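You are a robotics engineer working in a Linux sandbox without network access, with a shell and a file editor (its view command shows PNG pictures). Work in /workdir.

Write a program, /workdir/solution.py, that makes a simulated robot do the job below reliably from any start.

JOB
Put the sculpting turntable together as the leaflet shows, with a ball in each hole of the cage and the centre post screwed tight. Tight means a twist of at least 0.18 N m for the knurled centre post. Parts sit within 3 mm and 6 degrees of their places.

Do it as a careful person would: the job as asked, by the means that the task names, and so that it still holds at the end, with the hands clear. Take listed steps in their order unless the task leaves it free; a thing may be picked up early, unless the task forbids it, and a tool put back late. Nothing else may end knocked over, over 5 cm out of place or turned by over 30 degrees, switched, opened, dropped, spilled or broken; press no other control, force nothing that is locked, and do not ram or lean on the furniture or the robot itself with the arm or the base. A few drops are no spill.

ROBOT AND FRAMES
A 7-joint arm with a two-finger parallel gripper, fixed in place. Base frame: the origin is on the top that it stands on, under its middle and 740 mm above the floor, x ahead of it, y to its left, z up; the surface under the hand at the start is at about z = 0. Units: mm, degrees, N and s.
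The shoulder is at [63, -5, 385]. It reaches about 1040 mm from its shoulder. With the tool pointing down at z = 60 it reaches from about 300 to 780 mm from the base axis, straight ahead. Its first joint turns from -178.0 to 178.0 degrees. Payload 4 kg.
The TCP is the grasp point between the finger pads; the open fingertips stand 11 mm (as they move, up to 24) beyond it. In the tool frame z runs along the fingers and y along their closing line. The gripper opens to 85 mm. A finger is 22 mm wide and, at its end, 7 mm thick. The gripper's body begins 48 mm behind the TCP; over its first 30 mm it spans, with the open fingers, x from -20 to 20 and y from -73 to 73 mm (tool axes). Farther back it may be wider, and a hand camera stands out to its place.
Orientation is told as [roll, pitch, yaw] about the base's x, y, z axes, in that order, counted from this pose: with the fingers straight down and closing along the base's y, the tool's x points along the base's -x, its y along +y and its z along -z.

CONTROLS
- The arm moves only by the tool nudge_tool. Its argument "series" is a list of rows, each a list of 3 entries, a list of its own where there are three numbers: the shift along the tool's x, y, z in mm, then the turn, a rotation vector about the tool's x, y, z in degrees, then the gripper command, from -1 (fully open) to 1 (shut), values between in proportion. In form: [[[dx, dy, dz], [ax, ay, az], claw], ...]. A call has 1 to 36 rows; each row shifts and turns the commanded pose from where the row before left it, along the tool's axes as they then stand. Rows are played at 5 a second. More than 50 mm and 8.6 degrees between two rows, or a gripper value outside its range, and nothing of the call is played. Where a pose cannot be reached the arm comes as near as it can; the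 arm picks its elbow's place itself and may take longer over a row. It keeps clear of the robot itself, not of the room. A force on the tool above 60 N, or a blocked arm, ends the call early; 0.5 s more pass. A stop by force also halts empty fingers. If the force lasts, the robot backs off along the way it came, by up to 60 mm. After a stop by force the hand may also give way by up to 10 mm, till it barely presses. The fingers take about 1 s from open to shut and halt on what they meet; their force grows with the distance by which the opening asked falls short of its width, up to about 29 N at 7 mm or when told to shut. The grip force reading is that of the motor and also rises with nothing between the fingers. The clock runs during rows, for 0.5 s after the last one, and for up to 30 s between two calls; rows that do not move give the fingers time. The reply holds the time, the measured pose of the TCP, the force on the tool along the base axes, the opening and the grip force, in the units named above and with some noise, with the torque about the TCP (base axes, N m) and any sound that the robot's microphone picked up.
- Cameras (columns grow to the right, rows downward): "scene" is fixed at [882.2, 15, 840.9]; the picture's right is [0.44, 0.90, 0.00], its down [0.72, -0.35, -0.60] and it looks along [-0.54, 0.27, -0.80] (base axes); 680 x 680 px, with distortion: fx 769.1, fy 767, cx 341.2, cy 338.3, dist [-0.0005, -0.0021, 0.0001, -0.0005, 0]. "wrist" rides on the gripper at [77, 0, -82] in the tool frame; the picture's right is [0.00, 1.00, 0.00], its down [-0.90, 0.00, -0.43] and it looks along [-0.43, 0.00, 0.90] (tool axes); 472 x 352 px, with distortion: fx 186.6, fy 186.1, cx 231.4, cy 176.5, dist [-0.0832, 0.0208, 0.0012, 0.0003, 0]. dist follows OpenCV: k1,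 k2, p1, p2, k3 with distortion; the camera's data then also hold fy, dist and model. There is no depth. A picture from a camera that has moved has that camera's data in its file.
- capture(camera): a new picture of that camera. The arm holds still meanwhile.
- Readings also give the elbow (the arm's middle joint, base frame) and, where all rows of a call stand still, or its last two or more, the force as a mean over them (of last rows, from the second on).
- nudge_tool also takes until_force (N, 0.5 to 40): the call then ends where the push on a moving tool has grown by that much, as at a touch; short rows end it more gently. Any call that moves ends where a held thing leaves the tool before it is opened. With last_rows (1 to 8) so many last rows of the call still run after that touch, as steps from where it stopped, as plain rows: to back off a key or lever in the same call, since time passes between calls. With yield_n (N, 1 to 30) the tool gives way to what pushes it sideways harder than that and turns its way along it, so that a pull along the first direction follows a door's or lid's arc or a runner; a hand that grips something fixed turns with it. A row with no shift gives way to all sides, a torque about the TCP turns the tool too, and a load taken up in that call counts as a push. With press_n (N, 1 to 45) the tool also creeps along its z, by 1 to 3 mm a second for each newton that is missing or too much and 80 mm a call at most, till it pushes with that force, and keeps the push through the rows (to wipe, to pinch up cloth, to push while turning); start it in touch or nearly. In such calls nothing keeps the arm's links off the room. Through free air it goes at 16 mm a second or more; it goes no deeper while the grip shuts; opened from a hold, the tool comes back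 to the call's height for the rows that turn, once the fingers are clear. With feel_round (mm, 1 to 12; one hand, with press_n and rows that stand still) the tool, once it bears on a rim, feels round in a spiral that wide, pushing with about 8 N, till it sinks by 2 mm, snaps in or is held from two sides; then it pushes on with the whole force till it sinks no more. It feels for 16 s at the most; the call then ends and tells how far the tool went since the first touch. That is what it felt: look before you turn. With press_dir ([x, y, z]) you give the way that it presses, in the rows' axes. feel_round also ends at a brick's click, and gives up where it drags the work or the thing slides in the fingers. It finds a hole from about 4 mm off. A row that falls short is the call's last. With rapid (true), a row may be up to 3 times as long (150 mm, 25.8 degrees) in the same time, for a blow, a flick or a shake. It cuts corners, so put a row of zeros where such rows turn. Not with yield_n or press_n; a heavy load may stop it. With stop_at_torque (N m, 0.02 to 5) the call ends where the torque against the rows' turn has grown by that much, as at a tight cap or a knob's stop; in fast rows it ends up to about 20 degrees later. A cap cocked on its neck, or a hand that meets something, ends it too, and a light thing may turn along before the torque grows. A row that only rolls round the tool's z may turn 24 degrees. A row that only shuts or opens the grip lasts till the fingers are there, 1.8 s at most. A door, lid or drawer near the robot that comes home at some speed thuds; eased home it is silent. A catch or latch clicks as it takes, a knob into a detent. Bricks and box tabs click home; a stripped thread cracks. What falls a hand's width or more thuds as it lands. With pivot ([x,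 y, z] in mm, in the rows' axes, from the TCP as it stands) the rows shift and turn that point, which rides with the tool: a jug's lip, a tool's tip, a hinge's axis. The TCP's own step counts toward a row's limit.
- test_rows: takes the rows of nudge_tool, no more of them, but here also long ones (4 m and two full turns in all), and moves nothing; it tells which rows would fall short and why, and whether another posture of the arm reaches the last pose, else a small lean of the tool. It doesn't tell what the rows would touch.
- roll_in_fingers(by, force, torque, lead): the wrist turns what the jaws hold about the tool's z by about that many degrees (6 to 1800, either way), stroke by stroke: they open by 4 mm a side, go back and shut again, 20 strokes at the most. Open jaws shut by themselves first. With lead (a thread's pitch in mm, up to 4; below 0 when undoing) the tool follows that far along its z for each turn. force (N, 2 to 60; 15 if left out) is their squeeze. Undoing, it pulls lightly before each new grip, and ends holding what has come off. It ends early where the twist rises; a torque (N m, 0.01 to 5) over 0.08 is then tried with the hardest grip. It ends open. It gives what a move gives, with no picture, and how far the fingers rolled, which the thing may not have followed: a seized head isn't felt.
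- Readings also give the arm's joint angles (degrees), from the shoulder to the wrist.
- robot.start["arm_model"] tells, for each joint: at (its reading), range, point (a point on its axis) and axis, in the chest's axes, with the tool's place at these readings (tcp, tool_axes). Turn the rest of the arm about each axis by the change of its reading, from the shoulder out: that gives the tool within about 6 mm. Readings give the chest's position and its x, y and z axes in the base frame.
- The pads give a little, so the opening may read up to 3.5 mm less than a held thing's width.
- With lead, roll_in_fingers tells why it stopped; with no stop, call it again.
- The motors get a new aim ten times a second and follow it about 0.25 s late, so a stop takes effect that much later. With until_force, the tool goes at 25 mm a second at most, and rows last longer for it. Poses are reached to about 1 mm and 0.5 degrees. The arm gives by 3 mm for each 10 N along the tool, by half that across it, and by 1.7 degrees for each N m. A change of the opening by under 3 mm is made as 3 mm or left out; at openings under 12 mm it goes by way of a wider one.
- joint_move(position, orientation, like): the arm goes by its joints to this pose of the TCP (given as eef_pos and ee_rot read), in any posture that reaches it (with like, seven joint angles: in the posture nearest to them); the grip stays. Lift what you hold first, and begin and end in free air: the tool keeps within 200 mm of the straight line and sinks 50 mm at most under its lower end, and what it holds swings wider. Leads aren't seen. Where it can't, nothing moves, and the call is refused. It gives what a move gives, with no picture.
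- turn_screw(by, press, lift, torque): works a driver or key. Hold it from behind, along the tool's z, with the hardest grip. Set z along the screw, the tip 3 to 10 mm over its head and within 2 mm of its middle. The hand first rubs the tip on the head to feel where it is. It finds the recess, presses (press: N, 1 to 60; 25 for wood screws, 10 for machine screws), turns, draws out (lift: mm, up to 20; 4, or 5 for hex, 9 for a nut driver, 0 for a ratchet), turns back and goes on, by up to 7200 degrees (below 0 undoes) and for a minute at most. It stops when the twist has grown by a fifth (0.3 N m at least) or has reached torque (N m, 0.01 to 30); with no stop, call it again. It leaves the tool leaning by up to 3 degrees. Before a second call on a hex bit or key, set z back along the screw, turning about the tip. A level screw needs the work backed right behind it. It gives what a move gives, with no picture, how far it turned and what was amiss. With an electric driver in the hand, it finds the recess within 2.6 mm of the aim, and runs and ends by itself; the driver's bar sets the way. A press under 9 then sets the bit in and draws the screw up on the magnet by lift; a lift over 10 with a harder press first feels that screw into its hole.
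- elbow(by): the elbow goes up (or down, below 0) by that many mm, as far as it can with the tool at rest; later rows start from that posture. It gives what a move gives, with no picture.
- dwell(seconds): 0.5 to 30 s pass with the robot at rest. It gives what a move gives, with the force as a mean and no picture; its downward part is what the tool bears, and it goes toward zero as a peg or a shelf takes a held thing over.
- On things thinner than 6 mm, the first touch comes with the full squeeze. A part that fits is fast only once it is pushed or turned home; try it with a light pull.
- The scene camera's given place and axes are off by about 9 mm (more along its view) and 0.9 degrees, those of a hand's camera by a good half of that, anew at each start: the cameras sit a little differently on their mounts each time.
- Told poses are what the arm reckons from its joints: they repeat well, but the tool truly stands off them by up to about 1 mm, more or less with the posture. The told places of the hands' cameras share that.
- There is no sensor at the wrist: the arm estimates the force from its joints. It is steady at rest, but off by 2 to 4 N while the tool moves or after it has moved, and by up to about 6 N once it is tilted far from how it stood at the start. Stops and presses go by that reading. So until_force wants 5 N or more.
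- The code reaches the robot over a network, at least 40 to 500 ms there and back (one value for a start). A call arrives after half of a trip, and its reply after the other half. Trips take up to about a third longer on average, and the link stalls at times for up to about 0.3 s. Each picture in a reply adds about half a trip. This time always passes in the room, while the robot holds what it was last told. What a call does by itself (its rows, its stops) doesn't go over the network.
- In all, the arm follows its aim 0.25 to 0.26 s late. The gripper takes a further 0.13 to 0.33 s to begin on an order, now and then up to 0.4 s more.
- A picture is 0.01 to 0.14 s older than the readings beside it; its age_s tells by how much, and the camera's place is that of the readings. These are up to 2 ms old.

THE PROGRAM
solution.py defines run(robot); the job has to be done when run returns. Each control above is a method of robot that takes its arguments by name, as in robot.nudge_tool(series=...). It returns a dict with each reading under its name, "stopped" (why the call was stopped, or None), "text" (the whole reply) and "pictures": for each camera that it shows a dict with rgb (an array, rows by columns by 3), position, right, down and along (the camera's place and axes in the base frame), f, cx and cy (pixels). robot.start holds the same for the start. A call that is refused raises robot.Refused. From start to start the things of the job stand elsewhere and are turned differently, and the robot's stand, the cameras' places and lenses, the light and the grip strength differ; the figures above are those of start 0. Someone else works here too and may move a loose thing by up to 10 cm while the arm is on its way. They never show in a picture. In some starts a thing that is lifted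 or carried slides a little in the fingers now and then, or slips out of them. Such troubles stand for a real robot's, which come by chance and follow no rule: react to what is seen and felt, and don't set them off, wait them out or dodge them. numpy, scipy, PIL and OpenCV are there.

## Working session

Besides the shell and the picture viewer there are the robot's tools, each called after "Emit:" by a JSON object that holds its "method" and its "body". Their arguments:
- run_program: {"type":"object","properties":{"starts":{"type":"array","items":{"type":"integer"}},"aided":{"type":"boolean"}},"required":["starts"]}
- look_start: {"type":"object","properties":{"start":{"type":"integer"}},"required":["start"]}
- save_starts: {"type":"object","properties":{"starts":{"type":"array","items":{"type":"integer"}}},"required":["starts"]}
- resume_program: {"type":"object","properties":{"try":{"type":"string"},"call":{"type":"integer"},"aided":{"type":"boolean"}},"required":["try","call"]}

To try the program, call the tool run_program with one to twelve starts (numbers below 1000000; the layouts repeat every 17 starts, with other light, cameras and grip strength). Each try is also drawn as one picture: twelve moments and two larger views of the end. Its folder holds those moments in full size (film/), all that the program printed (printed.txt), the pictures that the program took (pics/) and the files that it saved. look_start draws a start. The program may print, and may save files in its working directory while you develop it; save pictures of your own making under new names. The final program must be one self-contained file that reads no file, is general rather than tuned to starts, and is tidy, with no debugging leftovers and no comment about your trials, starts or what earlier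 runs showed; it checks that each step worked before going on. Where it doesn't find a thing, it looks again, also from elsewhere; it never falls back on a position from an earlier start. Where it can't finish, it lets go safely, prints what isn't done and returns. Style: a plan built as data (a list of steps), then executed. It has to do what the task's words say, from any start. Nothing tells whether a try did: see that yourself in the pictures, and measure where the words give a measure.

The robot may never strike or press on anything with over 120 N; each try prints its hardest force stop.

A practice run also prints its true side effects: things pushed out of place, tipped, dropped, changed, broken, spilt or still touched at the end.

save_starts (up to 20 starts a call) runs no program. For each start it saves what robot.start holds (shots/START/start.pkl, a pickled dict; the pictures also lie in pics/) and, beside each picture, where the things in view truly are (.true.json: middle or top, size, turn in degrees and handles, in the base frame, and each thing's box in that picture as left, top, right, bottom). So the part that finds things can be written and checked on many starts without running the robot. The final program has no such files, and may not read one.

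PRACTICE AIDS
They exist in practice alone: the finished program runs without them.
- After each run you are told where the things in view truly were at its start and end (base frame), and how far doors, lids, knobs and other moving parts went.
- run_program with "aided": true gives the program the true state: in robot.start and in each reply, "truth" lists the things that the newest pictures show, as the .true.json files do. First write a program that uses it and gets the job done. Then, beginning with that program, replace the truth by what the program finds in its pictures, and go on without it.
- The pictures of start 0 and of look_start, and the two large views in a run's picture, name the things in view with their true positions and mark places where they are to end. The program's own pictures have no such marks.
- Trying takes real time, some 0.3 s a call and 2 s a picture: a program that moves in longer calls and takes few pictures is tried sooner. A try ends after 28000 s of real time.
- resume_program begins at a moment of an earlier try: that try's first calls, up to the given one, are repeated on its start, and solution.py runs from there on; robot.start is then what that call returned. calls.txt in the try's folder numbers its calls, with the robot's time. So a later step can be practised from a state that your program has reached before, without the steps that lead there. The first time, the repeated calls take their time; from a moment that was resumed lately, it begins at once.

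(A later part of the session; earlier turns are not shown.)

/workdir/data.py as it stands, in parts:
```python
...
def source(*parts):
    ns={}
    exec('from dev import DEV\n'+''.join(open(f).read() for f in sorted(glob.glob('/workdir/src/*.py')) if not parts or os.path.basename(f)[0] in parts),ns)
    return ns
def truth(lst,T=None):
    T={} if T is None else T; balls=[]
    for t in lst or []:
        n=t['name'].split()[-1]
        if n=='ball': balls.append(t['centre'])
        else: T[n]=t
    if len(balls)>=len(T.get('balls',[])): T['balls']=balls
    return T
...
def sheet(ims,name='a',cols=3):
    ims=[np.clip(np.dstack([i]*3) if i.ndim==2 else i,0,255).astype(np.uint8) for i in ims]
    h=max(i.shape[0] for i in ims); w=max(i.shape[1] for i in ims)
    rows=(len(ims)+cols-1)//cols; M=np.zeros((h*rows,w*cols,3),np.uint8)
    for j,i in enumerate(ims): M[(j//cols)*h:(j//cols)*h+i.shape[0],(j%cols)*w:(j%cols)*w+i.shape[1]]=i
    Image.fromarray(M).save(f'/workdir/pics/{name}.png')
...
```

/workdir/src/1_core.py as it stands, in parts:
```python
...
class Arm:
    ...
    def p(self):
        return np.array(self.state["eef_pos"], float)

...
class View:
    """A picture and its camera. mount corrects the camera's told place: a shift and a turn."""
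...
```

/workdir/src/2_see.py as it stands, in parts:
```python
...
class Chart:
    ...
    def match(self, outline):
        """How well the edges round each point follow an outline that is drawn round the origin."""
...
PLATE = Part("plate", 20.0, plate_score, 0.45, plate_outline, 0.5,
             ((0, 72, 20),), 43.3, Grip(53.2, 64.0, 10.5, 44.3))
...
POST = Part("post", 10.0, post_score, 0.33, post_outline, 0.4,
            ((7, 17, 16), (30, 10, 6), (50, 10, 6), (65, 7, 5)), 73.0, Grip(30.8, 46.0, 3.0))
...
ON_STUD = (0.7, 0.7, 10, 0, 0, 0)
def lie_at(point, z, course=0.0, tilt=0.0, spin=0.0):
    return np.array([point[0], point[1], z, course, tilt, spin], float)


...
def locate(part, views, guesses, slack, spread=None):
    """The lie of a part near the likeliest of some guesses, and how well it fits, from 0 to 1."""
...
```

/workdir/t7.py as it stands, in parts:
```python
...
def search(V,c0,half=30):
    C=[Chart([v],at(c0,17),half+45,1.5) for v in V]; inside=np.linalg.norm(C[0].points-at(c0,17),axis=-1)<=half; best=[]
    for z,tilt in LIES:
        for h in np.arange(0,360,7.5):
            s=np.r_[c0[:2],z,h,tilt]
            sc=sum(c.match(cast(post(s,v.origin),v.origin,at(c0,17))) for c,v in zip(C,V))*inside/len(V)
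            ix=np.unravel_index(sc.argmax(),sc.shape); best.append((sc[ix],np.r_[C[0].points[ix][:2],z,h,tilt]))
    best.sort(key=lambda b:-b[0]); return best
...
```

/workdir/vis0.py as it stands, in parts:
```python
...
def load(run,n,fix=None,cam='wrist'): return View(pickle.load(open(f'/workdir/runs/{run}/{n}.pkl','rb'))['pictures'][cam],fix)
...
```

```bash
cd /workdir; cat -n src/3_job.py | sed -n '361,$p'
```

```text
   361	            if self.see_top(self.look_at(self.bench.axis, CARRY_Z, back + further, twist + aside)) < 4.0:
   362	                return self.arm.pose.yaw
   363	        raise Trouble("the turntable is not to be seen standing still")
   364	
   365	    def stack(self, part):
   366	        """Puts a part over the spindle."""
   367	        if not self.hold:
   368	            self.pick(part)
   369	        yaw = self.aim()
   370	        above = self.hold.pose_for(at(self.bench.axis, STUD_TOP + 12.0), yaw)
   371	        self.go(above)
   372	        if not self.lower(self.hold.pose_for(at(self.bench.axis, part.seat), yaw), SLIDE, rounds=2):
   373	            self.arm.move(self.arm.pose.level(above.p[2]), 60.0)
   374	            raise Trouble(f"the {part.name} did not go down to its place")
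   375	        self.release()
   376	
   377	    def sits(self, part):
   378	        """Whether a part is seen in its place on the spindle. One that is perched there counts as loose."""
   379	        spins = np.arange(0.0, 60.0, 4.0) if part is CAGE else [0.0]
   380	        perched = []
   381	        for twist in (0.0, 60.0, -60.0):
   382	            view = self.look_at(self.bench.axis, CARRY_Z, 35.0, twist)
   383	            lie, sure = locate(part, [view], [lie_at(self.bench.axis, part.seat, spin=s) for s in spins], 20.0)
   384	            raised, surer = locate(part, [view], [lie + (0, 0, rise, 0, 0, 0) for rise in (0, 6, 12)], 12.0, RAISED)
   385	            if sure > part.sure and abs(raised[2] - part.seat) < 3.5:
   386	                self.bench.built.append((part, lie_at(self.bench.axis, part.seat)))
   387	                self.bench.top_seen(-1, lie)
   388	                return True
   389	            if surer > part.sure and raised[2] > part.seat:
   390	                perched = [(part, raised)]
   391	        self.bench.loose += perched
   392	        return False
   393	
   394	    def holes(self):
   395	        cage = next(lie for part, lie in self.bench.built if part is CAGE)
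   396	        return [at(cage, BALL.seat) + HOLE_CIRCLE * unit(cage[5] + 60.0 * k) for k in range(6)]
   397	
   398	    def filled(self, hole):
   399	        return any(part is BALL and gap(lie, hole) < 20.0 for part, lie in self.bench.built)
   400	
   401	    def add_ball(self, _):
   402	        empty = [k for k, hole in enumerate(self.holes()) if not self.filled(hole)]
   403	        if not empty:
   404	            return
   405	        if not self.hold:
   406	            self.pick(BALL)
   407	        index = min(empty, key=lambda k: gap(self.holes()[k], self.arm.p))
   408	        for aside in (0.0, 0.0, 30.0, -30.0):
   409	            hole = self.holes()[index]
   410	            inward = wrap(180.0 + heading(hole - self.bench.axis[:3]) - bearing(hole) + aside)
   411	            poses = [self.hold.pose_for(hole + 2.5 * UP, yaw) for yaw in yaw_for(hole, TWISTS)]
   412	            goal = self.easiest(poses, BALL.grip.opening, inward)
   413	            self.go(goal.level(BALL_CARRY_Z))
   414	            moved = self.see_top(self.look())
   415	            shift = self.holes()[index] - hole
   416	            if moved < 4.0 and np.linalg.norm(shift) < 4.0:
   417	                self.lower(goal.shifted(shift), SLIDE, press=0.0)
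   418	                self.release()
   419	                self.bench.built.append((BALL, lie_at(hole + shift, BALL.seat)))
   420	                return
   421	        raise Trouble("the cage is not to be seen standing still")
   422	
   423	    def balls_in(self, count):
   424	        """Whether so many balls are seen in the cage's holes."""
   425	        for aside in (0.0, 60.0, -60.0):
   426	            view = self.look_at(self.bench.axis, CARRY_Z, 40.0, wrap(self.arm.pose.twist + aside))
   427	            if np.isfinite(self.see_top(view)):
   428	                break
   429	        else:
   430	            raise Trouble("the cage is not to be seen")
   431	        full = [hole for hole in self.holes()
   432	                if glitter(view, at(hole, 43.0)) > (0.03 if self.filled(hole) else 0.05)]
   433	        [DEV.note("hole", hole.round(1), round(glitter(view, at(hole, 43.0)), 3), "true", [t["centre"] for t in DEV.truth or [] if t["name"].endswith("ball") and gap(t["centre"], hole) < 9]) for hole in self.holes()]  #dev
   434	        self.bench.built = [entry for entry in self.bench.built if entry[0] is not BALL]
   435	        self.bench.built += [(BALL, lie_at(hole, BALL.seat)) for hole in full]
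   436	        return len(full) >= count
   437	
   438	    # ------------------------------------------------------------ the centre post
   439	
   440	    def stand_post(self):
   441	        """Takes the post by its pin and stands it on its head; lays it more handily first if need be."""
   442	        for _ in range(3):
   443	            if not self.hold:
   444	                self.pick(POST)
   445	            if abs(self.hold.slant) < 45.0 or (self.hold.grip is not SIDE_HEAD_GRIP
   446	                                               and 45.0 < self.hold.slant < MAX_LEAN + 27.0):
   447	                break
   448	            self.set_down()
   449	        else:
   450	            raise Trouble("the post could not be taken by its pin")
   451	        if abs(self.hold.slant) < 45.0:
   452	            self.set_down()
   453	            return
   454	
   455	        def standing(point, yaw):
   456	            tilt = max(self.hold.slant - MAX_LEAN, 0.0)
   457	            return self.hold.pose_for(point + 16.0 * np.sin(np.radians(tilt)) * UP, yaw, tilt)
   458	
   459	        points = [self.bench.point(*TRAY_MIDDLE)] + self.free_spots(30.0)
   460	        ways = [(point, yaw) for point in points for yaw in yaw_for(point, np.array([50.0, 70.0, -50.0]))]
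   461	        poses = [standing(*way) for way in ways]
   462	        easiest = self.easiest(poses, self.hold.grip.opening, 50.0)
   463	        point, yaw = next(way for way, pose in zip(ways, poses) if pose is easiest)
   464	        self.go(easiest.shifted(25.0 * UP))
   465	        if self.hold: self.look()  #dev
   466	        self.arm.feel(easiest.shifted(-12.0 * UP), 12.0, 6.0)
   467	        self.release(55.0)
   468	        self.bench.loose.append((POST, lie_at(point, point[2])))
   469	
   470	    def post_stands(self):
   471	        for index, (part, lie) in enumerate(self.bench.loose):
   472	            if part is POST and upright(lie):
   473	                self.bench.forget(POST, lie)
   474	                self.bench.loose.append((POST, lie))
   475	                view = self.look_at(lie, CARRY_Z, 20.0)
   476	                seen, sure = locate(POST, [view], [lie], 20.0)
   477	                self.bench.loose[-1] = (POST, seen if sure > POST.sure else lie + (0, 0, 0, 0, 90, 0))
   478	                return sure > POST.sure
   479	        return False
   480	
   481	    def start_post(self):
   482	        """Takes the post by its head, sets it on the stud and turns it till the thread holds it."""
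   483	        if not self.hold:
   484	            self.pick(POST)
   485	        if abs(self.hold.slant) > 45.0:
   486	            self.stand_post()
   487	            self.pick(POST)
   488	        yaw = self.aim(110.0)
   489	        above = self.hold.pose_for(at(self.bench.axis, STUD_TOP + 10.0), yaw)
   490	        self.go(above)
   491	        self.lower(self.hold.pose_for(at(self.bench.axis, THREAD_START), yaw), 1.5, press=4.0, rounds=1)
   492	        centre = self.hold.lie(self.arm.pose)
   493	        self.arm.play([self.hold.pose_for(centre, yaw - angle) for angle in np.arange(20.0, 201.0, 20.0)],
   494	                      press_n=5.0)
   495	        if self.arm.feel(self.arm.pose.shifted(7.0 * UP), 6.0, 8.0) < 3.0:
   496	            self.arm.move(self.arm.pose.level(above.p[2]), 20.0)
   497	            raise Trouble("the thread did not take")
   498	        self.release(LOOKOUT_Z - 25.0 - self.arm.p[2])
   499	
   500	    def post_on_stud(self):
   501	        """Whether the post is seen standing on the stud; notes how high."""
   502	        bench = self.bench
   503	        bench.built = [entry for entry in bench.built if entry[0] is not POST]
   504	        bench.built.append((POST, lie_at(bench.axis, THREAD_START)))
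   505	        self.arm.fingers(FULL_OPEN)
   506	        for twist in (self.arm.pose.twist, 70.0, 0.0):
   507	            view = self.look_at(bench.axis, LOOKOUT_Z - 25.0, -40.0, twist)
   508	            self.see_top(view)
   509	            lie, sure = locate(POST, [view], [lie_at(bench.axis, z) for z in (73, 77, 81)], 1.0, ON_STUD)
   510	            if sure > 0.5:
   511	                bench.built[-1] = (POST, lie)
   512	                return True
   513	        bench.built.pop()
   514	        return False
   515	
   516	    def tighten_post(self):
   517	        """Rolls the post down the stud till the twist rises, then pulls it tight."""
   518	        def by_head(point, z):
   519	            return Pose(at(point, z + 4.0 + tip_reach(POST.grip.width)), yaw_for(point, 70.0))
   520	
   521	        lie = self.bench.built[-1][1]
   522	        grasp = by_head(lie, np.clip(lie[2], POST.seat, THREAD_START - 1.0))
   523	        self.arm.fingers(POST.grip.opening)
   524	        self.go(grasp.level(LOOKOUT_Z - 25.0))
   525	        self.arm.settle(grasp.shifted(25.0 * UP))
   526	        if self.arm.feel(grasp) < 3.0:
   527	            for _ in range(4):
   528	                if self.arm.roll(900.0, TIGHT, THREAD_PITCH):
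   529	                    break
   530	            self.arm.fingers(POST.grip.opening)
   531	            self.arm.move(by_head(self.arm.p, POST.seat))
   532	            self.twist = self.arm.wring(POST.grip.width, TIGHT_AIM)
   533	            self.arm.fingers(POST.grip.opening)
   534	        self.arm.move(self.arm.pose.level(LOOKOUT_Z - 25.0), 80.0)
   535	
   536	    def post_tight(self):
   537	        print(f"The post took a twist of {self.twist:.2f} N m.")
   538	        return self.post_on_stud() and self.bench.built[-1][1][2] < POST.seat + 4.0 and self.twist >= TIGHT
   539	
   540	    # ------------------------------------------------------------ running the plan
   541	
   542	    def attempt(self, title, action, *arguments):
   543	        DEV.note("==", title, action.__name__)  #dev
   544	        try:
   545	            return action(self, *arguments)
   546	        except (Trouble, self.robot.Refused) as trouble:
   547	            print(f"{title}: {trouble}")
   548	            DEV.note("!!", trouble)  #dev
   549	            return False
   550	
   551	    def carry_out(self, step):
   552	        """Does a step and checks it, several times if need be; returns whether it is done."""
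   553	        for _ in range(step.tries):
   554	            self.attempt(step.title, step.do, *step.arguments)
   555	            if self.hold:
   556	                self.attempt(step.title, Job.recover)
   557	            if not self.hold and self.attempt(step.title, step.check, *step.arguments):
   558	                return True
   559	        return False
   560	
   561	    def recover(self):
   562	        """A part did not get to its place: it has fallen, or it is tried again, or taken afresh."""
   563	        if self.arm.load is None:
   564	            self.arm.wait(1.0)
   565	            if self.arm.opening < 4.0:
   566	                self.hold, self.lost_at = None, self.arm.p
   567	                self.arm.move(self.arm.pose.level(max(self.arm.p[2], CARRY_Z)), 80.0)
   568	                return
   569	            self.hold.misses += 1
   570	        self.hold.misses += 1
   571	        if self.hold.misses > 1:
   572	            self.set_down()
   573	
   574	    def lay_aside(self):
   575	        if self.hold:
   576	            self.set_down()
   577	
   578	    def withdraw(self):
   579	        """Opens the hand and lifts it clear."""
   580	        self.hold = None
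   581	        self.arm.fingers(max(self.arm.opening, POST.grip.opening))
   582	        self.arm.move(self.arm.pose.level(max(self.arm.p[2], LOOKOUT_Z)), 80.0)
   583	
   584	
   585	@dataclass(frozen=True)
   586	class Step:
   587	    title: str
   588	    do: Callable
   589	    check: Callable
   590	    arguments: tuple = ()
   591	    tries: int = 8
   592	
   593	
   594	PLAN = [
   595	    Step("look the bench over", Job.survey, Job.surveyed, tries=3),
   596	    Step("cage over the spindle", Job.stack, Job.sits, (CAGE,)),
   597	    *[Step(f"ball {count} into the cage", Job.add_ball, Job.balls_in, (count,)) for count in range(1, 7)],
   598	    Step("plate onto the balls", Job.stack, Job.sits, (PLATE,)),
   599	    Step("bush into the plate", Job.stack, Job.sits, (BUSH,)),
   600	    Step("centre post stood on its head", Job.stand_post, Job.post_stands),
   601	    Step("centre post onto the stud", Job.start_post, Job.post_on_stud),
   602	    Step("centre post screwed tight", Job.tighten_post, Job.post_tight, tries=4),
   603	]
   604	
   605	
   606	def run(robot):
   607	    job = Job(robot)
   608	    for number, step in enumerate(PLAN):
   609	        if not job.carry_out(step):
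   610	            print("Not done:", "; ".join(rest.title for rest in PLAN[number:]))
   611	            break
   612	    else:
   613	        print("The turntable is put together.")
   614	    for action in (Job.lay_aside, Job.withdraw):
   615	        job.attempt("letting go", action)
```

```bash
cd /workdir; cat dev.py; cat lg.sh sm.sh foot.py show.py data.py; ls runs | tail -20; ls runs/017_start10
```

```text
import pickle,numpy as np,time
np.set_printoptions(suppress=True,linewidth=250)
class Dev:
    log=None; k=0; truth=None; quiet=False; clock=0
    def note(s,*a):
        if s.quiet: return
        if s.log is None: s.log=open('moves.txt','w')
        print(*a,file=s.log,flush=True)
    def reply(s,arm):
        l=arm.state; s.clock=l['clock']
        s.note(' ',l['clock'],l['eef_pos'],l['ee_rot'],'F',l['contact_force'],'Tz',l['torque'][2],'op',l['opening'],'q',np.round(l['joint angles']).astype(int).tolist(),(l['stopped'] or '')[:110],*[(k,v) for k,v in l.items() if v and('sound' in k or 'hear' in k or 'micro' in k)])
    def view(s,name,reply,view,mount):
        s.k+=1; s.truth=reply.get('truth')
        pickle.dump(dict(pic=view.lens,hand=view.hand,mount=np.array(mount),truth=s.truth),open(f'v{s.k:03d}_{name}.pkl','wb'))
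        s.note('view',s.k,name)
    def lie(s,name,lie,best,share):
        from scipy.spatial.transform import Rotation
        mid=lie[:3]+Rotation.from_euler('ZYZ',lie[3:],degrees=True).as_matrix()[:,2]*dict(foot=36,cage=8,ball=9.5,plate=10,bush=11.3,post=35)[name]
        T=[t for t in s.truth or [] if t['name'].endswith(name)]; out=''
        if T:
            t=min(T,key=lambda t:np.linalg.norm(mid-t['centre'])); out=f"ERR {(mid-t['centre']).round(1)} true tilt {t['tilt']} yaw {t['yaw']}"
        s.note('lie',name,lie.round(1),f'match {best:.2f} share {share:.2f}',out)
DEV=Dev()
#!/bin/bash
# lg.sh RUN PATTERN [N] [SKIP]: compact log from first match
sed -n "/$2/,\$p" /workdir/runs/$1/moves.txt | grep -v '^sighting' | sed -E 's/stopped in row [0-9]+: the force on the tool changed.*/TOUCH/; s/ Tz [-0-9.]+//; s/, /,/g; s/ +/ /g; s/ true tilt/ tilt/; s/match /m/; s/share /s/; s/\[-?0\.[0-9],-?0\.[0-9],/[/' | ( [ -z "$Q" ] && sed -E 's/ q \[[^]]*\]//' || cat ) | tail -n +$((${4:-0}+1)) | head -${3:-30} | cut -c1-${W:-140}
#!/bin/bash
# summary of runs with prefix $1
for d in /workdir/runs/$1_start*; do echo "$(basename $d): $(grep -c '^view' $d/moves.txt) views; maxq3 $(grep -o 'q \[.*\]' $d/moves.txt | awk -F'[][,]' '{v=$4<0?-$4:$4; if(v>m)m=v; w=$6<0?-$6:$6; if(w>n)n=w} END{print m, "maxq5", n}'); jm $(grep -c joint_move $d/calls.txt)"; grep -v '^Done' $d/printed.txt | cut -c1-150 | uniq -c; done
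import sys,re
from data import *
for d in sorted(glob.glob(f'runs/{sys.argv[1]}_start*')):
    step=prev=None; last=None; out=[]
    for l in open(d+'/moves.txt'):
        if l.startswith('=='): prev,step=step,l[3:].strip()
        if l.startswith('view'):
            k=int(l.split()[1]); T=truth(pickle.load(open(f'{d}/v{k:03d}_look.pkl','rb'))['truth'])
            if 'foot' in T:
                c=np.array(T['foot']['centre'][:2])
                if last is None: last=c
                if np.linalg.norm(c-last)>1.2: out.append(f"v{k} {step.split()[0]}/{step.split()[-1]} {(c-last).astype(int).tolist()}"); last=c
    print(d[5:],'; '.join(out))
import sys,pickle,glob,cv2,numpy as np
from data import *
run=sys.argv[1]; ks=[int(k) for k in sys.argv[2:]]
ims=[]
for k in ks:
    r=pickle.load(open(glob.glob(f'runs/{run}/v{k:03d}_*.pkl')[0],'rb'))
    im=cv2.resize(r['pic']['rgb'],None,fx=1.5,fy=1.5,interpolation=cv2.INTER_CUBIC)
    cv2.putText(im,str(k),(5,20),0,0.7,(255,0,0),2)
    ims.append(im)
sheet(ims,'a',2)
"""dev: offline data access"""
import pickle,glob,json,numpy as np,cv2,os
from PIL import Image
def source(*parts):
    ns={}
    exec('from dev import DEV\n'+''.join(open(f).read() for f in sorted(glob.glob('/workdir/src/*.py')) if not parts or os.path.basename(f)[0] in parts),ns)
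    return ns
def truth(lst,T=None):
    T={} if T is None else T; balls=[]
    for t in lst or []:
        n=t['name'].split()[-1]
        if n=='ball': balls.append(t['centre'])
        else: T[n]=t
    if len(balls)>=len(T.get('balls',[])): T['balls']=balls
    return T
def recs(run): return {os.path.basename(f)[5:-4]:pickle.load(open(f,'rb')) for f in sorted(glob.glob(f'/workdir/runs/{run}/v*.pkl'))}
RUNS=[f'011_start{k}' for k in (1,4,5,6,7,10,11,12,13,16)]
def sheet(ims,name='a',cols=3):
    ims=[np.clip(np.dstack([i]*3) if i.ndim==2 else i,0,255).astype(np.uint8) for i in ims]
    h=max(i.shape[0] for i in ims); w=max(i.shape[1] for i in ims)
    rows=(len(ims)+cols-1)//cols; M=np.zeros((h*rows,w*cols,3),np.uint8)
    for j,i in enumerate(ims): M[(j//cols)*h:(j//cols)*h+i.shape[0],(j%cols)*w:(j%cols)*w+i.shape[1]]=i
    Image.fromarray(M).save(f'/workdir/pics/{name}.png')
def start(i): return pickle.load(open(f'/workdir/shots/{i}/start.pkl','rb'))
def start_truth(i):
    T={}
    for c in ('wrist','scene'): truth(json.load(open(f'/workdir/shots/{i}/pics/000_{c}.true.json'))['things'],T)
    return T
013_start3
013_start8
014_start3
015_start0
015_start14
015_start15
015_start2
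015_start3
015_start5
015_start8
015_start9
016_start2
017_start10
017_start15
017_start2
017_start4
017_start5
017_start6
017_start7
017_start8
calls.txt
film
film.png
moves.txt
pics
printed.txt
solution.py
v001_look.pkl
v002_look.pkl
v003_look.pkl
v004_look.pkl
v005_look.pkl
v006_look.pkl
v007_look.pkl
v008_look.pkl
v009_look.pkl
v010_look.pkl
v011_look.pkl
v012_look.pkl
v013_look.pkl
v014_look.pkl
v015_look.pkl
v016_look.pkl
v017_look.pkl
v018_look.pkl
v019_look.pkl
v020_look.pkl
v021_look.pkl
v022_look.pkl
v023_look.pkl
v024_look.pkl
v025_look.pkl
v026_look.pkl
v027_look.pkl
v028_look.pkl
v029_look.pkl
v030_look.pkl
v031_look.pkl
v032_look.pkl
v033_look.pkl
v034_look.pkl
v035_look.pkl
v036_look.pkl
v037_look.pkl
v038_look.pkl
v039_look.pkl
v040_look.pkl
v041_look.pkl
v042_look.pkl
v043_look.pkl
v044_look.pkl
v045_look.pkl
v046_look.pkl
v047_look.pkl
v048_look.pkl
v049_look.pkl
v050_look.pkl
v051_look.pkl
v052_look.pkl
v053_look.pkl
v054_look.pkl
v055_look.pkl
v056_look.pkl
v057_look.pkl
v058_look.pkl
v059_look.pkl
v060_look.pkl
v061_look.pkl
v062_look.pkl
v063_look.pkl
v064_look.pkl
v065_look.pkl
v066_look.pkl
v067_look.pkl
v068_look.pkl
v069_look.pkl
v070_look.pkl
v071_look.pkl
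v072_look.pkl
v073_look.pkl
v074_look.pkl
v075_look.pkl
v076_look.pkl
v077_look.pkl
v078_look.pkl
v079_look.pkl
v080_look.pkl
v081_look.pkl
v082_look.pkl
v083_look.pkl
v084_look.pkl
v085_look.pkl
```

View /workdir/start0/pics/000_scene.png

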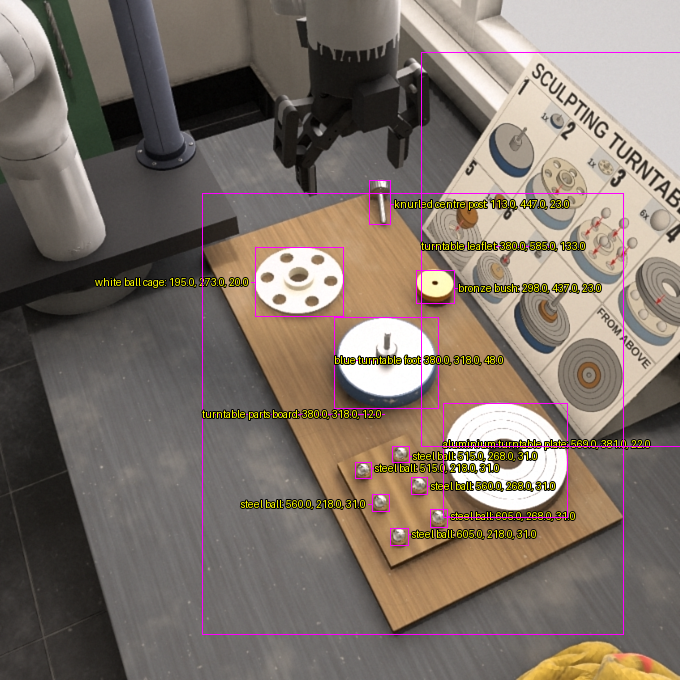

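```bash
cd /workdir; ./lg.sh 017_start10 'start_post' 140 | cut -c1-130
```

```text
== centre post onto the stud start_post
view 47 look
lie post [610.7 194.3 24. 0. 0. 0. ] m0.57 s0.67 ERR [ 0.7 0.3 -0. ] tilt 0 yaw -90.0
lie post [610.7 194.3 24. 0. 0. -0. ] m0.53 s0.68 ERR [ 0.7 0.3 -0. ] tilt 0 yaw -90.0
 384.2 [591.8,188.7,139.7] [-160.4] F [-1.6,0.3,1.1] op 46.0 
 385.1 [610.9,194.6,139.5] [-160.4] F [-1.6,0.9,0.3] op 46.0 
view 48 look
lie post [610.9 194.5 24. 0. 0. 0. ] m0.74 s0.79 ERR [0.9 0.5 0. ] tilt 0 yaw -90.0
 390.5 [610.2,193.8,51.4] [-160.4] F [-1.5,0.5,1.2] op 46.0 
 392.4 [610.1,193.8,51.8] [-160.7] F [-2.0,-0.2,1.8] op 29.5 
hold post [ 1.2 0. 27.8] -0.4
 394.2 [610.9,194.2,76.4] [-160.7] F [-1.3,-0.3,-1.3] op 29.5 
 395.5 [610.1,194.2,140.1] [-160.7] F [-1.8,1.3,-1.5] op 29.5 
 399.6 [462.9,237.6,139.6] [-44.3] F [-1.2,-0.7,-1.1] op 29.5 
view 49 look
lie post [462.1 238.4 111.8 135.8 -0.4 -19.4] m0.00 s0.00 ERR [-0.8 1.2 -0.2] tilt 1 yaw 23.0
lie bush [430.8 268.6 51.4 0. 0. -4.6] m0.86 s0.92 ERR [-0.2 0.6 0.7] tilt 0 yaw -152.0
 400.9 [432.3,267.6,140.0] [-43.9] F [-0.2,0.5,-0.9] op 29.5 
 401.7 [430.9,268.3,121.9] [-44.4] F [-0.7,0.9,-0.2] op 29.5 
 402.5 [431.1,268.2,122.3] [-44.4] F [-0.6,0.8,-0.3] op 29.5 
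 404.5 [432.3,268.0,111.4] [-44.0] F [-1.6,-0.1,1.3] op 29.5 TOUCH
 405.9 [431.8,268.0,111.1] [-44.1] F [-2.3,-0.1,0.9] op 29.5 TOUCH
short post 2.3
 423.3 [426.1,269.2,106.8] [0.5,-1.1,-45.0] F [3.3,-5.1,7.1] op 29.5 
 424.1 [426.1,269.3,106.8] [0.3,-1.2,-45.2] F [1.9,-6.0,11.3] op 29.5 
short post -2.0
 429.9 [425.7,269.7,106.1] [115.9] F [4.7,-5.8,3.6] op 29.5 
 431.7 [424.8,270.3,105.9] [115.7] F [-1.5,0.8,0.7] op 29.5 TOUCH
 433.5 [424.8,270.3,105.9] [115.6] F [-0.8,0.6,0.3] op 29.5 TOUCH
 434.8 [425.2,270.0,105.9] [115.6] F [-0.1,0.2,0.5] op 46.0 
 437.4 [425.1,269.1,195.5] [115.6] F [-1.4,0.5,0.7] op 46.5 
== centre post onto the stud post_on_stud
 439.0 [425.0,269.1,195.4] [115.6] F [-1.3,0.5,0.7] op 85.2 
 440.2 [442.1,230.4,194.9] [106.0] F [-1.5,0.5,0.4] op 85.2 
view 50 look
lie bush [445.5 305.5 51.4 0. 0. -3.4] m0.35 s0.38 ERR [20.5 34.5 0.7] tilt 0 yaw -152.0
lie post [429.1 268.6 74.8 0. 0. 0. ] m0.14 s0.15 ERR [ 4.1 -1.4 -5.2] tilt 0 yaw -177.0
 446.4 [420.3,306.8,194.6] [-74.2] F [-0.7,-0.1,1.1] op 85.2 
view 51 look
lie bush [426.2 267.9 51.4 0. 0. -4.6] m0.45 s0.55 ERR [ 1.2 -3.1 0.7] tilt 0 yaw -152.0
lie post [429.1 268.2 72.1 0. 0. 0. ] m0.19 s0.21 ERR [ 4.1 -1.8 -7.9] tilt 0 yaw -177.0
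 449.6 [463.6,292.6,194.6] [-144.1] F [-2.3,0.3,0.8] op 85.2 
view 52 look
lie bush [425.6 271.9 51.4 0. 0. 3.8] m0.38 s0.64 ERR [0.6 0.9 0.7] tilt 0 yaw -152.0
lie post [429.1 268.6 81.2 0. 0. 0. ] m0.24 s0.27 ERR [ 4.1 -1.4 1.2] tilt 0 yaw -177.0
== centre post onto the stud start_post
 450.8 [447.8,280.6,220.1] [-144.0] F [-1.7,0.6,0.4] op 85.2 
view 53 look
lie post [539.7 236.1 28.3 2.6 85.8 0. ] m0.35 s0.56 ERR [149.6 -32.3 -84.1] tilt 0 yaw -177.0
lie post [540.6 188.5 27.8 0.9 83.2 0. ] m0.28 s0.67 ERR [150.4 -80.9 -83.1] tilt 0 yaw -177.0
 458.6 [546.9,245.3,139.5] [155.5] F [-1.1,0.3,0.9] op 85.2 
 459.6 [547.0,245.9,100.1] [155.2] F [-1.3,-0.2,1.5] op 85.2 
view 54 look
 460.8 [546.6,245.6,140.8] [155.2] F [-0.4,1.1,0.6] op 85.2 
 464.5 [559.3,218.1,140.1] [-104.6] F [-1.3,0.0,0.0] op 85.2 
 465.5 [559.3,218.2,99.8] [-104.7] F [-0.3,-0.1,1.5] op 85.2 
view 55 look
lie post [666.7 180.6 30.8 174.3 92.2 0. ] m0.21 s0.19 ERR [206.9 -86. -85.5] tilt 0 yaw -177.0
lie post [674.9 242.9 39. 179.8 106. 0. ] m0.28 s0.17 ERR [216.2 -27. -85.6] tilt 0 yaw -177.0
 473.6 [559.5,217.7,140.6] [-105.2] F [-0.4,0.7,1.4] op 85.2 
 477.4 [547.7,198.7,140.4] [150.4] F [-1.0,0.5,1.2] op 85.2 
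 478.4 [548.6,198.4,100.3] [150.5] F [-0.9,0.7,1.8] op 85.2 
view 56 look
 479.6 [548.2,198.8,139.6] [150.5] F [-0.5,1.0,1.0] op 85.2 
 483.2 [559.0,170.0,139.7] [-109.7] F [-1.3,0.9,0.5] op 85.2 
 484.2 [558.6,169.9,99.8] [-109.7] F [-0.8,0.8,1.2] op 85.2 
view 57 look
lie post [680. 148.7 27. 186.8 100. 0. ] m0.29 s0.23 ERR [ 220.8 -125.4 -94.1] tilt 0 yaw -177.0
 489.5 [558.4,170.0,140.5] [-109.8] F [-0.4,0.7,0.6] op 85.2 
 491.6 [413.2,218.2,220.2] [-148.3] F [-0.2,0.3,-0.2] op 85.2 
view 58 look
lie post [538.1 234.2 28.2 2.9 82.9 0. ] m0.28 s0.47 ERR [147.8 -34. -82.5] tilt 0 yaw -177.0
lie post [613. 246.2 28.9 183.7 115.9 0. ] m0.43 s0.57 ERR [ 156.6 -25.9 -101.4] tilt 0 yaw -177.0
 498.7 [572.5,253.7,140.3] [155.1] F [-2.0,1.1,0.6] op 85.2 
 499.7 [572.4,253.7,100.6] [154.7] F [-1.2,-0.4,1.6] op 85.2 
view 59 look
 500.8 [572.3,253.2,139.8] [154.7] F [-0.9,-1.3,1.2] op 85.2 
 504.4 [585.7,225.9,139.4] [-105.0] F [-0.7,1.0,0.2] op 85.2 
 505.6 [585.2,225.5,99.9] [-105.1] F [-0.5,0.5,1.3] op 85.2 
view 60 look
lie post [676. 246.1 27. 186.6 108. 0. ] m0.30 s0.24 ERR [217.9 -27.7 -98.8] tilt 0 yaw -177.0
 510.3 [585.8,226.1,140.7] [-105.1] F [-1.0,0.6,0.8] op 85.2 
 512.7 [662.0,261.6,219.6] [-156.7] F [-1.1,0.2,0.4] op 85.2 
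view 61 look
lie post [666.9 223.5 28.3 281.2 111.3 0. ] m0.29 s0.31 ERR [248.2 -78.5 -99.4] tilt 0 yaw -177.0
lie post [688.9 167.1 40.4 95.1 112.6 0. ] m0.30 s0.44 ERR [261.1 -70.7 -88.1] tilt 0 yaw -177.0
 521.3 [173.4,279.0,220.3] [-112.2] F [-0.5,1.3,1.2] op 85.2 
view 62 look
 526.0 [612.4,19.8,219.0] [-177.9] F [-1.4,0.2,0.8] op 85.2 
view 63 look
lie post [681.5 138.8 29.1 178.3 92.4 0. ] m0.36 s0.39 ERR [ 221.6 -130.2 -87.4] tilt 0 yaw -177.0
lie post [685.8 234.6 40.7 268.7 116.7 0. ] m0.25 s0.34 ERR [260. -66.6 -90. ] tilt 0 yaw -177.0
 533.5 [324.2,58.5,219.9] [-167.4] F [-0.8,1.0,0.4] op 85.2 
view 64 look
 536.6 [684.7,215.0,219.1] [-161.0] F [-0.8,-0.4,-0.1] op 85.2 
view 65 look
lie post [687.1 172.6 28.7 93.5 101.7 0. ] m0.29 s0.40 ERR [260. -63.2 -93.4] tilt 0 yaw -177.0
lie post [687.1 239.8 28.7 272.3 81. 0. ] m0.31 s0.45 ERR [263.4 -64.8 -80.8] tilt 0 yaw -177.0
 546.7 [32.1,346.3,218.6] [-85.1] F [-0.5,0.7,1.4] op 85.2 
view 66 look
lie post [-135.3 485. 15. 181.7 81. 0. ] m0.37 s0.42 ERR [-594.8 214. -94.5] tilt 0 yaw -177.0
!! the post is not to be found
== centre post onto the stud post_on_stud
 551.2 [463.6,291.7,194.6] [-144.0] F [-1.2,0.8,0.7] op 85.2 
view 67 look
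lie bush [426.5 272.1 51.4 0. 0. -5.6] m0.39 s0.62 ERR [1.5 1.1 0.7] tilt 0 yaw -152.0
lie post [429.5 269. 82.2 0. 0. 0. ] m0.25 s0.27 ERR [ 4.5 -1. 2.2] tilt 0 yaw -177.0
 554.5 [419.6,307.2,194.5] [-74.1] F [0.0,0.0,0.5] op 85.2 
view 68 look
lie bush [425.6 271.5 51.4 0. 0. -6.5] m0.40 s0.55 ERR [0.6 0.5 0.7] tilt 0 yaw -152.0
lie post [429.1 267.9 74.6 0. 0. 0. ] m0.20 s0.27 ERR [ 4.1 -2.1 -5.4] tilt 0 yaw -177.0
 557.9 [463.5,292.6,194.3] [-144.1] F [-1.2,-0.5,0.6] op 85.2 
view 69 look
lie bush [426.3 271.8 51.4 0. 0. 1.1] m0.39 s0.64 ERR [1.3 0.8 0.7] tilt 0 yaw -152.0
lie post [430.3 269.4 84.4 0. 0. 0. ] m0.26 s0.40 ERR [ 5.3 -0.6 4.4] tilt 0 yaw -177.0
== centre post onto the stud start_post
 559.1 [447.6,281.0,220.1] [-144.2] F [0.2,1.1,0.4] op 85.2 
view 70 look
lie post [539.6 236. 27. 2.6 86.2 0. ] m0.36 s0.57 ERR [149.5 -32.4 -85.7] tilt 0 yaw -177.0
lie post [540.5 189.5 29. 0.5 82.6 0. ] m0.29 s0.68 ERR [150.2 -80.2 -81.5] tilt 0 yaw -177.0
 566.0 [546.9,245.4,139.1] [155.1] F [-1.1,0.2,1.1] op 85.2 
 567.1 [545.7,245.2,99.8] [155.2] F [-0.1,0.6,1.6] op 85.2 
view 71 look
 568.2 [546.0,245.2,140.2] [155.2] F [-1.6,0.8,0.7] op 85.2 
 571.8 [559.5,217.8,140.5] [-104.7] F [-0.8,1.1,0.8] op 85.2 
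 572.8 [559.1,218.3,99.6] [-104.8] F [-0.7,0.3,1.8] op 85.2 
view 72 look
lie post [665.1 179. 27. 173.8 90.6 0. ] m0.22 s0.23 ERR [205.3 -87.3 -88.4] tilt 0 yaw -177.0
lie post [648.1 230.6 30. 174.3 94.6 0. ] m0.27 s0.23 ERR [188.4 -35.9 -87.8] tilt 0 yaw -177.0
 583.0 [559.4,218.1,140.5] [-104.8] F [-2.1,0.4,1.2] op 85.2 
 586.9 [547.8,199.5,139.9] [150.6] F [-2.7,0.5,0.8] op 85.2 
 587.9 [548.2,199.6,100.5] [150.7] F [-2.0,-0.2,1.8] op 85.2 
view 73 look
 589.0 [547.6,199.3,140.7] [150.7] F [-0.8,0.3,0.8] op 85.2 
 592.6 [558.7,170.7,139.5] [-109.4] F [-0.5,0.6,0.3] op 85.2 
 593.6 [558.3,170.6,99.5] [-109.5] F [-1.5,0.1,0.7] op 85.2 
view 74 look
lie post [679.3 148.6 27. 186.3 100.6 0. ] m0.27 s0.16 ERR [ 220.1 -125.1 -94.5] tilt 0 yaw -177.0
lie post [530.6 230.9 39. 113. 88. 0. ] m0.26 s0.20 ERR [ 91.9 -6.9 -74.8] tilt 0 yaw -177.0
 604.6 [558.3,170.7,140.6] [-109.5] F [-0.5,0.5,1.0] op 85.2 
```

```bash
cd /workdir; ./sm.sh 017; python3 foot.py 017; for s in 2 4 5 6 7 8 10 15; do echo $s $(grep '^wring' runs/017_start$s/moves.txt | awk '{printf "%s ", $3}'); done
```

```text
017_start10: 85 views; maxq3 70 maxq5  81; jm 0
      2 centre post onto the stud: the post is not to be found
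      1 The post took a twist of 0.37 N m.
      1 The turntable is put together.
017_start15: 52 views; maxq3 67 maxq5  62; jm 0
      1 The post took a twist of 0.42 N m.
      1 The turntable is put together.
017_start2: 58 views; maxq3 61 maxq5 58; jm 0
      1 centre post stood on its head: the part slipped out of the fingers
      1 The post took a twist of 0.30 N m.
      1 The turntable is put together.
017_start4: 51 views; maxq3  59 maxq5 57; jm 0
      1 The post took a twist of 0.31 N m.
      1 The turntable is put together.
017_start5: 48 views; maxq3 62 maxq5  57; jm 0
      1 The post took a twist of 0.43 N m.
      1 The turntable is put together.
017_start6: 70 views; maxq3 65 maxq5 54; jm 0
      1 centre post stood on its head: the part slipped out of the fingers
      1 centre post onto the stud: the part slipped out of the fingers
      1 The post took a twist of 0.31 N m.
      1 The turntable is put together.
017_start7: 52 views; maxq3 66 maxq5 60; jm 0
      1 The post took a twist of 0.34 N m.
      1 The turntable is put together.
017_start8: 51 views; maxq3 62 maxq5 57; jm 0
      1 The post took a twist of 0.38 N m.
      1 The turntable is put together.
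017_start10 v50 centre/post_on_stud [-5, 2]
017_start15 
017_start2 v57 centre/post_on_stud [-1, 1]
017_start4 
017_start5 
017_start6 
017_start7 v50 centre/post_on_stud [5, -7]
017_start8 
2 0.3
4 0.31
5 0.11 0.18 0.15 0.09 0.1 0.05 -0.05 -0.11 0.18 0.24 0.17 0.43
6 0.22 0.31
7 0.0 0.23 0.34
8 -0.03 0.06 0.07 -0.18 -0.49 -0.28 0.09 0.38
10 0.37
15 0.26 0.25 0.42
```

```bash
cd /workdir; cat > t10.py <<'EOF'
import re,sys
from data import *
ns=source('1','2'); globals().update(ns); DEV.quiet=True
def stepviews(d,pat):
    step=None
    for l in open(d+'/moves.txt'):
        if l.startswith('=='): step=l
        if l.startswith('view') and re.search(pat,step): yield int(l.split()[1]),step.split()[-1]
for d in sorted(glob.glob('runs/01[567]_start*')):
    for k,st in stepviews(d,'post_on_stud|post_tight'):
        r=pickle.load(open(f'{d}/v{k:03d}_look.pkl','rb')); T=truth(r['truth'])
        if not('plate' in T and 'post' in T): continue
        v=View(r['pic'],r['mount'],r['hand'])
        c=np.array(T['plate']['centre'],float); p=np.array(T['post']['centre'],float)
        lie,sure=locate(PLATE,[v],[lie_at(c+(4,-3,0),PLATE.seat)],110.)
        pl,ps=locate(POST,[v],[lie_at(lie,z) for z in (73,77,81)],1.0,ON_STUD)
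        pl2,ps2=locate(POST,[v],[lie_at(lie,z) for z in (73,77,81)],2.0,(1.5,1.5,10,0,0,0))
        print(d[5:],k,st,'plate',(lie[:2]-c[:2]).round(1),round(sure,2),'post-plate',(p-c)[:2],'z',p[2]-35,'| est',round(pl[2],1),round(ps,2),'|',round(pl2[2],1),round(ps2,2))
EOF
python3 t10.py
```

```text
015_start0 55 post_tight plate [1.  2.7] 0.75 post-plate [ 0. -1.] z 73.0 | est 71.7 0.79 | 69.9 0.78
015_start2 53 post_tight plate [0.3 0.3] 0.71 post-plate [1. 0.] z 73.0 | est 75.1 0.68 | 80.4 0.65
015_start3 50 post_tight plate [-0.1 -0.6] 0.76 post-plate [0. 0.] z 73.0 | est 71.9 0.72 | 69.3 0.74
015_start9 59 post_tight plate [0.5 1.1] 0.74 post-plate [0. 0.] z 73.0 | est 72.3 0.75 | 71.8 0.76
017_start10 50 post_on_stud plate [0.8 0.8] 0.75 post-plate [ 0. -1.] z 80.0 | est 76.4 0.73 | 73.2 0.73
017_start10 51 post_on_stud plate [0.6 1.5] 0.73 post-plate [ 0. -1.] z 80.0 | est 81.3 0.72 | 82.4 0.71
017_start10 52 post_on_stud plate [0.9 1.4] 0.71 post-plate [ 0. -1.] z 80.0 | est 82.1 0.63 | 83.9 0.64
017_start10 67 post_on_stud plate [1.2 1.4] 0.7 post-plate [ 0. -1.] z 80.0 | est 82.2 0.61 | 84.0 0.61
017_start10 68 post_on_stud plate [0.4 1.4] 0.72 post-plate [ 0. -1.] z 80.0 | est 82.3 0.65 | 82.0 0.65
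017_start10 69 post_on_stud plate [1.2 1.3] 0.7 post-plate [ 0. -1.] z 80.0 | est 82.1 0.6 | 83.8 0.59
017_start10 84 post_on_stud plate [0.6 1.5] 0.71 post-plate [ 0. -1.] z 80.0 | est 80.5 0.62 | 78.9 0.63
017_start10 85 post_tight plate [0.4 1.4] 0.68 post-plate [ 0. -1.] z 73.0 | est 72.2 0.7 | 70.9 0.71
017_start15 51 post_on_stud plate [-0.2 -1.3] 0.75 post-plate [0. 0.] z 80.0 | est 77.9 0.75 | 75.8 0.75
017_start15 52 post_tight plate [-0.2 -0.7] 0.68 post-plate [0. 0.] z 73.0 | est 74.4 0.58 | 81.1 0.6
017_start2 57 post_on_stud plate [-1.3  0.4] 0.75 post-plate [0. 0.] z 80.0 | est 78.0 0.78 | 76.2 0.78
017_start2 58 post_tight plate [-1.   0.7] 0.76 post-plate [0. 0.] z 73.0 | est 73.2 0.67 | 72.3 0.67
017_start4 50 post_on_stud plate [ 1.4 -0.7] 0.76 post-plate [0. 1.] z 80.0 | est 77.7 0.75 | 75.9 0.77
017_start4 51 post_tight plate [1.2 0. ] 0.75 post-plate [0. 1.] z 73.0 | est 72.6 0.69 | 72.5 0.69
017_start5 47 post_on_stud plate [ 0.1 -0.9] 0.79 post-plate [0. 0.] z 80.0 | est 78.5 0.73 | 74.2 0.73
017_start5 48 post_tight plate [-0.4  0.2] 0.73 post-plate [0. 0.] z 73.0 | est 74.1 0.65 | 75.1 0.66
017_start6 55 post_on_stud plate [0.7 1.9] 0.72 post-plate [ 148. -127.] z -6.0 | est 75.3 0.08 | 75.2 0.08
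017_start6 56 post_on_stud plate [-0.1  2.2] 0.74 post-plate [ 148. -127.] z -6.0 | est 74.2 0.0 | 73.3 0.0
017_start6 57 post_on_stud plate [0.8 2.2] 0.7 post-plate [ 148. -127.] z -6.0 | est 75.9 0.0 | 73.0 0.0
017_start6 69 post_on_stud plate [ 0.9 -0.4] 0.74 post-plate [ 1. -1.] z 80.0 | est 77.0 0.75 | 75.3 0.75
017_start6 70 post_tight plate [-0.4  1.7] 0.74 post-plate [ 0. -1.] z 73.0 | est 72.4 0.63 | 73.0 0.63
017_start7 50 post_on_stud plate [-0.9  0.1] 0.75 post-plate [0. 0.] z 80.0 | est 78.9 0.67 | 73.3 0.62
017_start7 51 post_on_stud plate [0.2 0.3] 0.66 post-plate [0. 0.] z 80.0 | est 81.7 0.67 | 81.0 0.67
017_start7 52 post_tight plate [0.3 0.1] 0.67 post-plate [0. 0.] z 73.0 | est 74.5 0.66 | 79.1 0.66
017_start8 50 post_on_stud plate [-1.2 -0.4] 0.79 post-plate [-1.  0.] z 80.0 | est 77.5 0.78 | 74.8 0.79
017_start8 51 post_tight plate [-0.3  0.3] 0.67 post-plate [0. 0.] z 73.0 | est 72.0 0.6 | 70.6 0.61
```

```bash
cd /workdir; cat > t11.py <<'EOF'
import re,glob,numpy as np,pickle,collections
R=collections.defaultdict(list)
for d in sorted(glob.glob('runs/01[5-9]_start*')+glob.glob('runs/0[2-9]*_start*')):
    z=0
    try: L=open(d+'/moves.txt').readlines()
    except: continue
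    for l in L:
        m=re.match(r'\s+[\d.]+ \[([-\d., ]+)\]',l)
        if m: z=float(m.group(1).split(',')[2])
        m=re.match(r'lie (\w+) \[(.*?)\] match ([-\d.]+) share ([\d.]+) ERR \[(.*?)\]',l)
        if m and float(m.group(3))>0:
            e=np.array(m.group(5).split(),float); s=np.sqrt(float(m.group(3))*float(m.group(4)))
            R[m.group(1),'high' if z>170 else 'low','true' if np.linalg.norm(e[:2])<8 else 'false'].append(s)
for k in sorted(R):
    v=np.sort(R[k]); print(k,len(v),(v[:8] if k[2]=='true' else v[-8:]).round(2), 'median',np.median(v).round(2))
EOF
python3 t11.py
```

```text
('ball', 'high', 'false') 23 [0.69 0.71 0.71 0.72 0.73 0.74 0.75 0.79] median 0.68
('ball', 'high', 'true') 159 [0.58 0.58 0.61 0.61 0.62 0.62 0.63 0.63] median 0.77
('ball', 'low', 'false') 7 [0.55 0.55 0.57 0.57 0.57 0.59 0.67] median 0.57
('ball', 'low', 'true') 130 [0.49 0.55 0.58 0.58 0.58 0.6  0.6  0.6 ] median 0.72
('bush', 'high', 'false') 4 [0.27 0.32 0.36 0.91] median 0.34
('bush', 'high', 'true') 53 [0.42 0.44 0.47 0.47 0.47 0.48 0.49 0.49] median 0.85
('bush', 'low', 'false') 3 [0.08 0.12 0.88] median 0.12
('bush', 'low', 'true') 93 [0.47 0.73 0.78 0.78 0.78 0.78 0.79 0.79] median 0.83
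('cage', 'high', 'false') 1 [0.94] median 0.94
('cage', 'high', 'true') 32 [0.79 0.83 0.87 0.87 0.88 0.88 0.89 0.89] median 0.93
('cage', 'low', 'false') 2 [0.32 0.42] median 0.37
('cage', 'low', 'true') 275 [0.61 0.62 0.63 0.63 0.65 0.65 0.65 0.65] median 0.74
('foot', 'low', 'true') 16 [0.91 0.92 0.93 0.93 0.93 0.93 0.93 0.94] median 0.94
('plate', 'high', 'true') 16 [0.96 0.96 0.96 0.96 0.97 0.97 0.97 0.97] median 0.97
('plate', 'low', 'true') 70 [0.48 0.73 0.73 0.74 0.75 0.77 0.77 0.78] median 0.87
('post', 'high', 'false') 52 [0.44 0.44 0.44 0.45 0.45 0.47 0.5  0.51] median 0.37
('post', 'high', 'true') 48 [0.14 0.2  0.23 0.25 0.26 0.32 0.41 0.43] median 0.61
('post', 'low', 'false') 37 [0.36 0.37 0.37 0.37 0.37 0.38 0.39 0.39] median 0.31
('post', 'low', 'true') 163 [0.   0.21 0.26 0.29 0.34 0.38 0.39 0.4 ] median 0.62
```

```bash
cd /workdir; cat > t12.py <<'EOF'
import re,glob,numpy as np,pickle,collections
for d in sorted(glob.glob('runs/01[3-9]_start*')+glob.glob('runs/0[2-9]*_start*')):
    z=0
    try: L=open(d+'/moves.txt').readlines()
    except: continue
    for l in L:
        if l.startswith('=='): st=l.split()[-1]
        if l.startswith('view'): k=l.split()[1]
        m=re.match(r'\s+[\d.]+ \[([-\d., ]+)\]',l)
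        if m: z=float(m.group(1).split(',')[2])
        m=re.match(r'lie (post) \[(.*?)\] match ([-\d.]+) share ([\d.]+) ERR \[(.*?)\](.*)',l)
        if m and float(m.group(3))>0:
            e=np.array(m.group(5).split(),float); s=np.sqrt(float(m.group(3))*float(m.group(4)))
            if np.linalg.norm(e[:2])<8 and s<0.5 and st!='post_on_stud': print(d[5:],k,st,z,round(s,2),re.sub(' +',' ',m.group(2)),e,m.group(6))
EOF
python3 t12.py
```

```text
013_start3 11 survey 220.0 0.41  99.4 323.8 27. 339.6 94. 0.  [3.1 0.7 7.5]  true tilt 88 yaw 156.0
013_start8 43 stand_post 96.8 0.33 562.1 192.4 52.9 21.2 23. 0.3 [ 3.8  0.3 -3.9]  true tilt 20 yaw -135.0
015_start0 50 stand_post 97.3 0.26 556.3 236.5 59.3 75.3 10.5 -0.3 [-1.1 -5.4  2.7]  true tilt 21 yaw -128.0
015_start14 58 stand_post 99.3 0.4 226.9 310. 28.6 166.8 117.5 0.  [  5.7  -4.9 -10.5]  true tilt 100 yaw 45.0
015_start14 60 stand_post 96.9 0.38 612.3 200.8 67.3 69.5 9.9 0.7 [ 0.5 -0.6  9.8]  true tilt 20 yaw -134.0
015_start15 54 stand_post 99.9 0.47 152. 431. 28. 171.8 97.4 0.  [-0.3  0.9  0.5]  true tilt 100 yaw 103.0
015_start15 56 stand_post 97.9 0.21 559.2 246.7 59.1 75.7 7.9 -1.1 [ 0.4 -0.6  0.8]  true tilt 22 yaw -80.0
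015_start15 62 start_post 139.7 0.49 416.9 288.7 114.2 144.8 0.3 -25.5 [ 0.8 -1.2 -0.8]  true tilt 1 yaw 32.0
015_start15 66 start_post 140.1 0.47 411.9 286.1 115.8 144.8 0.3 -25.5 [ 0.8 -0.8 -0.2]  true tilt 1 yaw 32.0
015_start2 40 stand_post 100.0 0.41 200.6 347.9 28.5 127.1 100.5 0.  [ 2.9  2.4 -0.8]  true tilt 100 yaw 57.0
015_start2 46 stand_post 99.7 0.34 229.9 321.8 27.3 166.8 111.4 0.  [ 7.2 -1.7 -8.5]  true tilt 100 yaw -88.0
015_start2 48 stand_post 98.2 0.29 610.5 203.1 62.5 69.3 9.8 0.5 [1.6 6.7 3. ]  true tilt 19 yaw -87.0
015_start3 11 survey 219.8 0.43  99.3 323.7 27. 339.6 94.7 0.  [3.  0.6 7.1]  true tilt 88 yaw 156.0
015_start3 45 stand_post 101.3 0.4 608.9 146.8 59.2 64.4 19.1 -0.3 [ 0.8  6.1 -0.7]  true tilt 19 yaw -114.0
015_start5 11 survey 220.9 0.46  93.5 451.6 27.8 183.5 117.8 0.  [ 1.6 -0.3 -5.6]  true tilt 113 yaw 139.0
015_start8 45 stand_post 97.5 0.0 559.8 199.2 58.8 71. 19. 0.6 [ 0.5  6.  -2.1]  true tilt 21 yaw -85.0
015_start9 42 stand_post 99.8 0.49 172.6 335.1 27.9 90.5 100.5 0.  [ 0.4  0.5 -1.5]  true tilt 100 yaw 157.0
015_start9 52 stand_post 100.0 0.39 297.1 408.2 27. 306. 117.5 0.  [  3.3  -4.9 -12.2]  true tilt 100 yaw -118.0
015_start9 54 stand_post 97.8 0.4 613.7 206.7 68.3 69.7 7. 0.8 [ 0.2  0.7 10.1]  true tilt 20 yaw -87.0
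015_start9 56 start_post 140.4 0.49 608.1 196.5 12. 0. 0. -0.  [ -3.9  -1.5 -12. ]  true tilt 0 yaw -87.0
017_start2 43 stand_post 100.3 0.41 200.1 347.4 27. 126.6 97.1 0.  [ 2.4  2.3 -0.3]  true tilt 100 yaw 57.0
017_start5 11 survey 219.7 0.44  93.8 452.5 27.7 183.8 119.1 0.  [ 2.2  0.5 -6.3]  true tilt 113 yaw 139.0
017_start5 40 stand_post 99.5 0.5  93. 452.9 30.9 187.8 111.9 0.  [-0.1 -1.5  0.9]  true tilt 113 yaw 139.0
017_start7 11 survey 219.9 0.41  378.6 -101. 27. 262.4 116. 0.  [-2.5 -7.2 -5.4]  true tilt 88 yaw 82.0
017_start7 40 stand_post 100.0 0.49 381.7 -89.1 15.2 259.1 89.7 0.  [-1.9  1.5 -1.6]  true tilt 88 yaw 91.0
017_start7 43 stand_post 100.3 0.49  350.7 -164.9 27.5 233.2 99.5 0.  [-0.9  0.4 -1.3]  true tilt 100 yaw -61.0
```

```bash
cd /workdir; cat > t13.py <<'EOF'
import sys
from data import *
ims=[]
for a in sys.argv[1:]:
    run,k=a.split(':')
    r=pickle.load(open(glob.glob(f'runs/{run}/v{int(k):03d}_*.pkl')[0],'rb'))
    im=cv2.resize(r['pic']['rgb'],None,fx=1.3,fy=1.3,interpolation=cv2.INTER_CUBIC)
    cv2.putText(im,a,(5,20),0,0.6,(255,0,0),2); ims.append(im)
sheet(ims,'a',3)
EOF
python3 t13.py 017_start2:42 017_start2:43 017_start7:40 017_start10:53 017_start10:55 017_start10:66
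```

```text
(no output)
```

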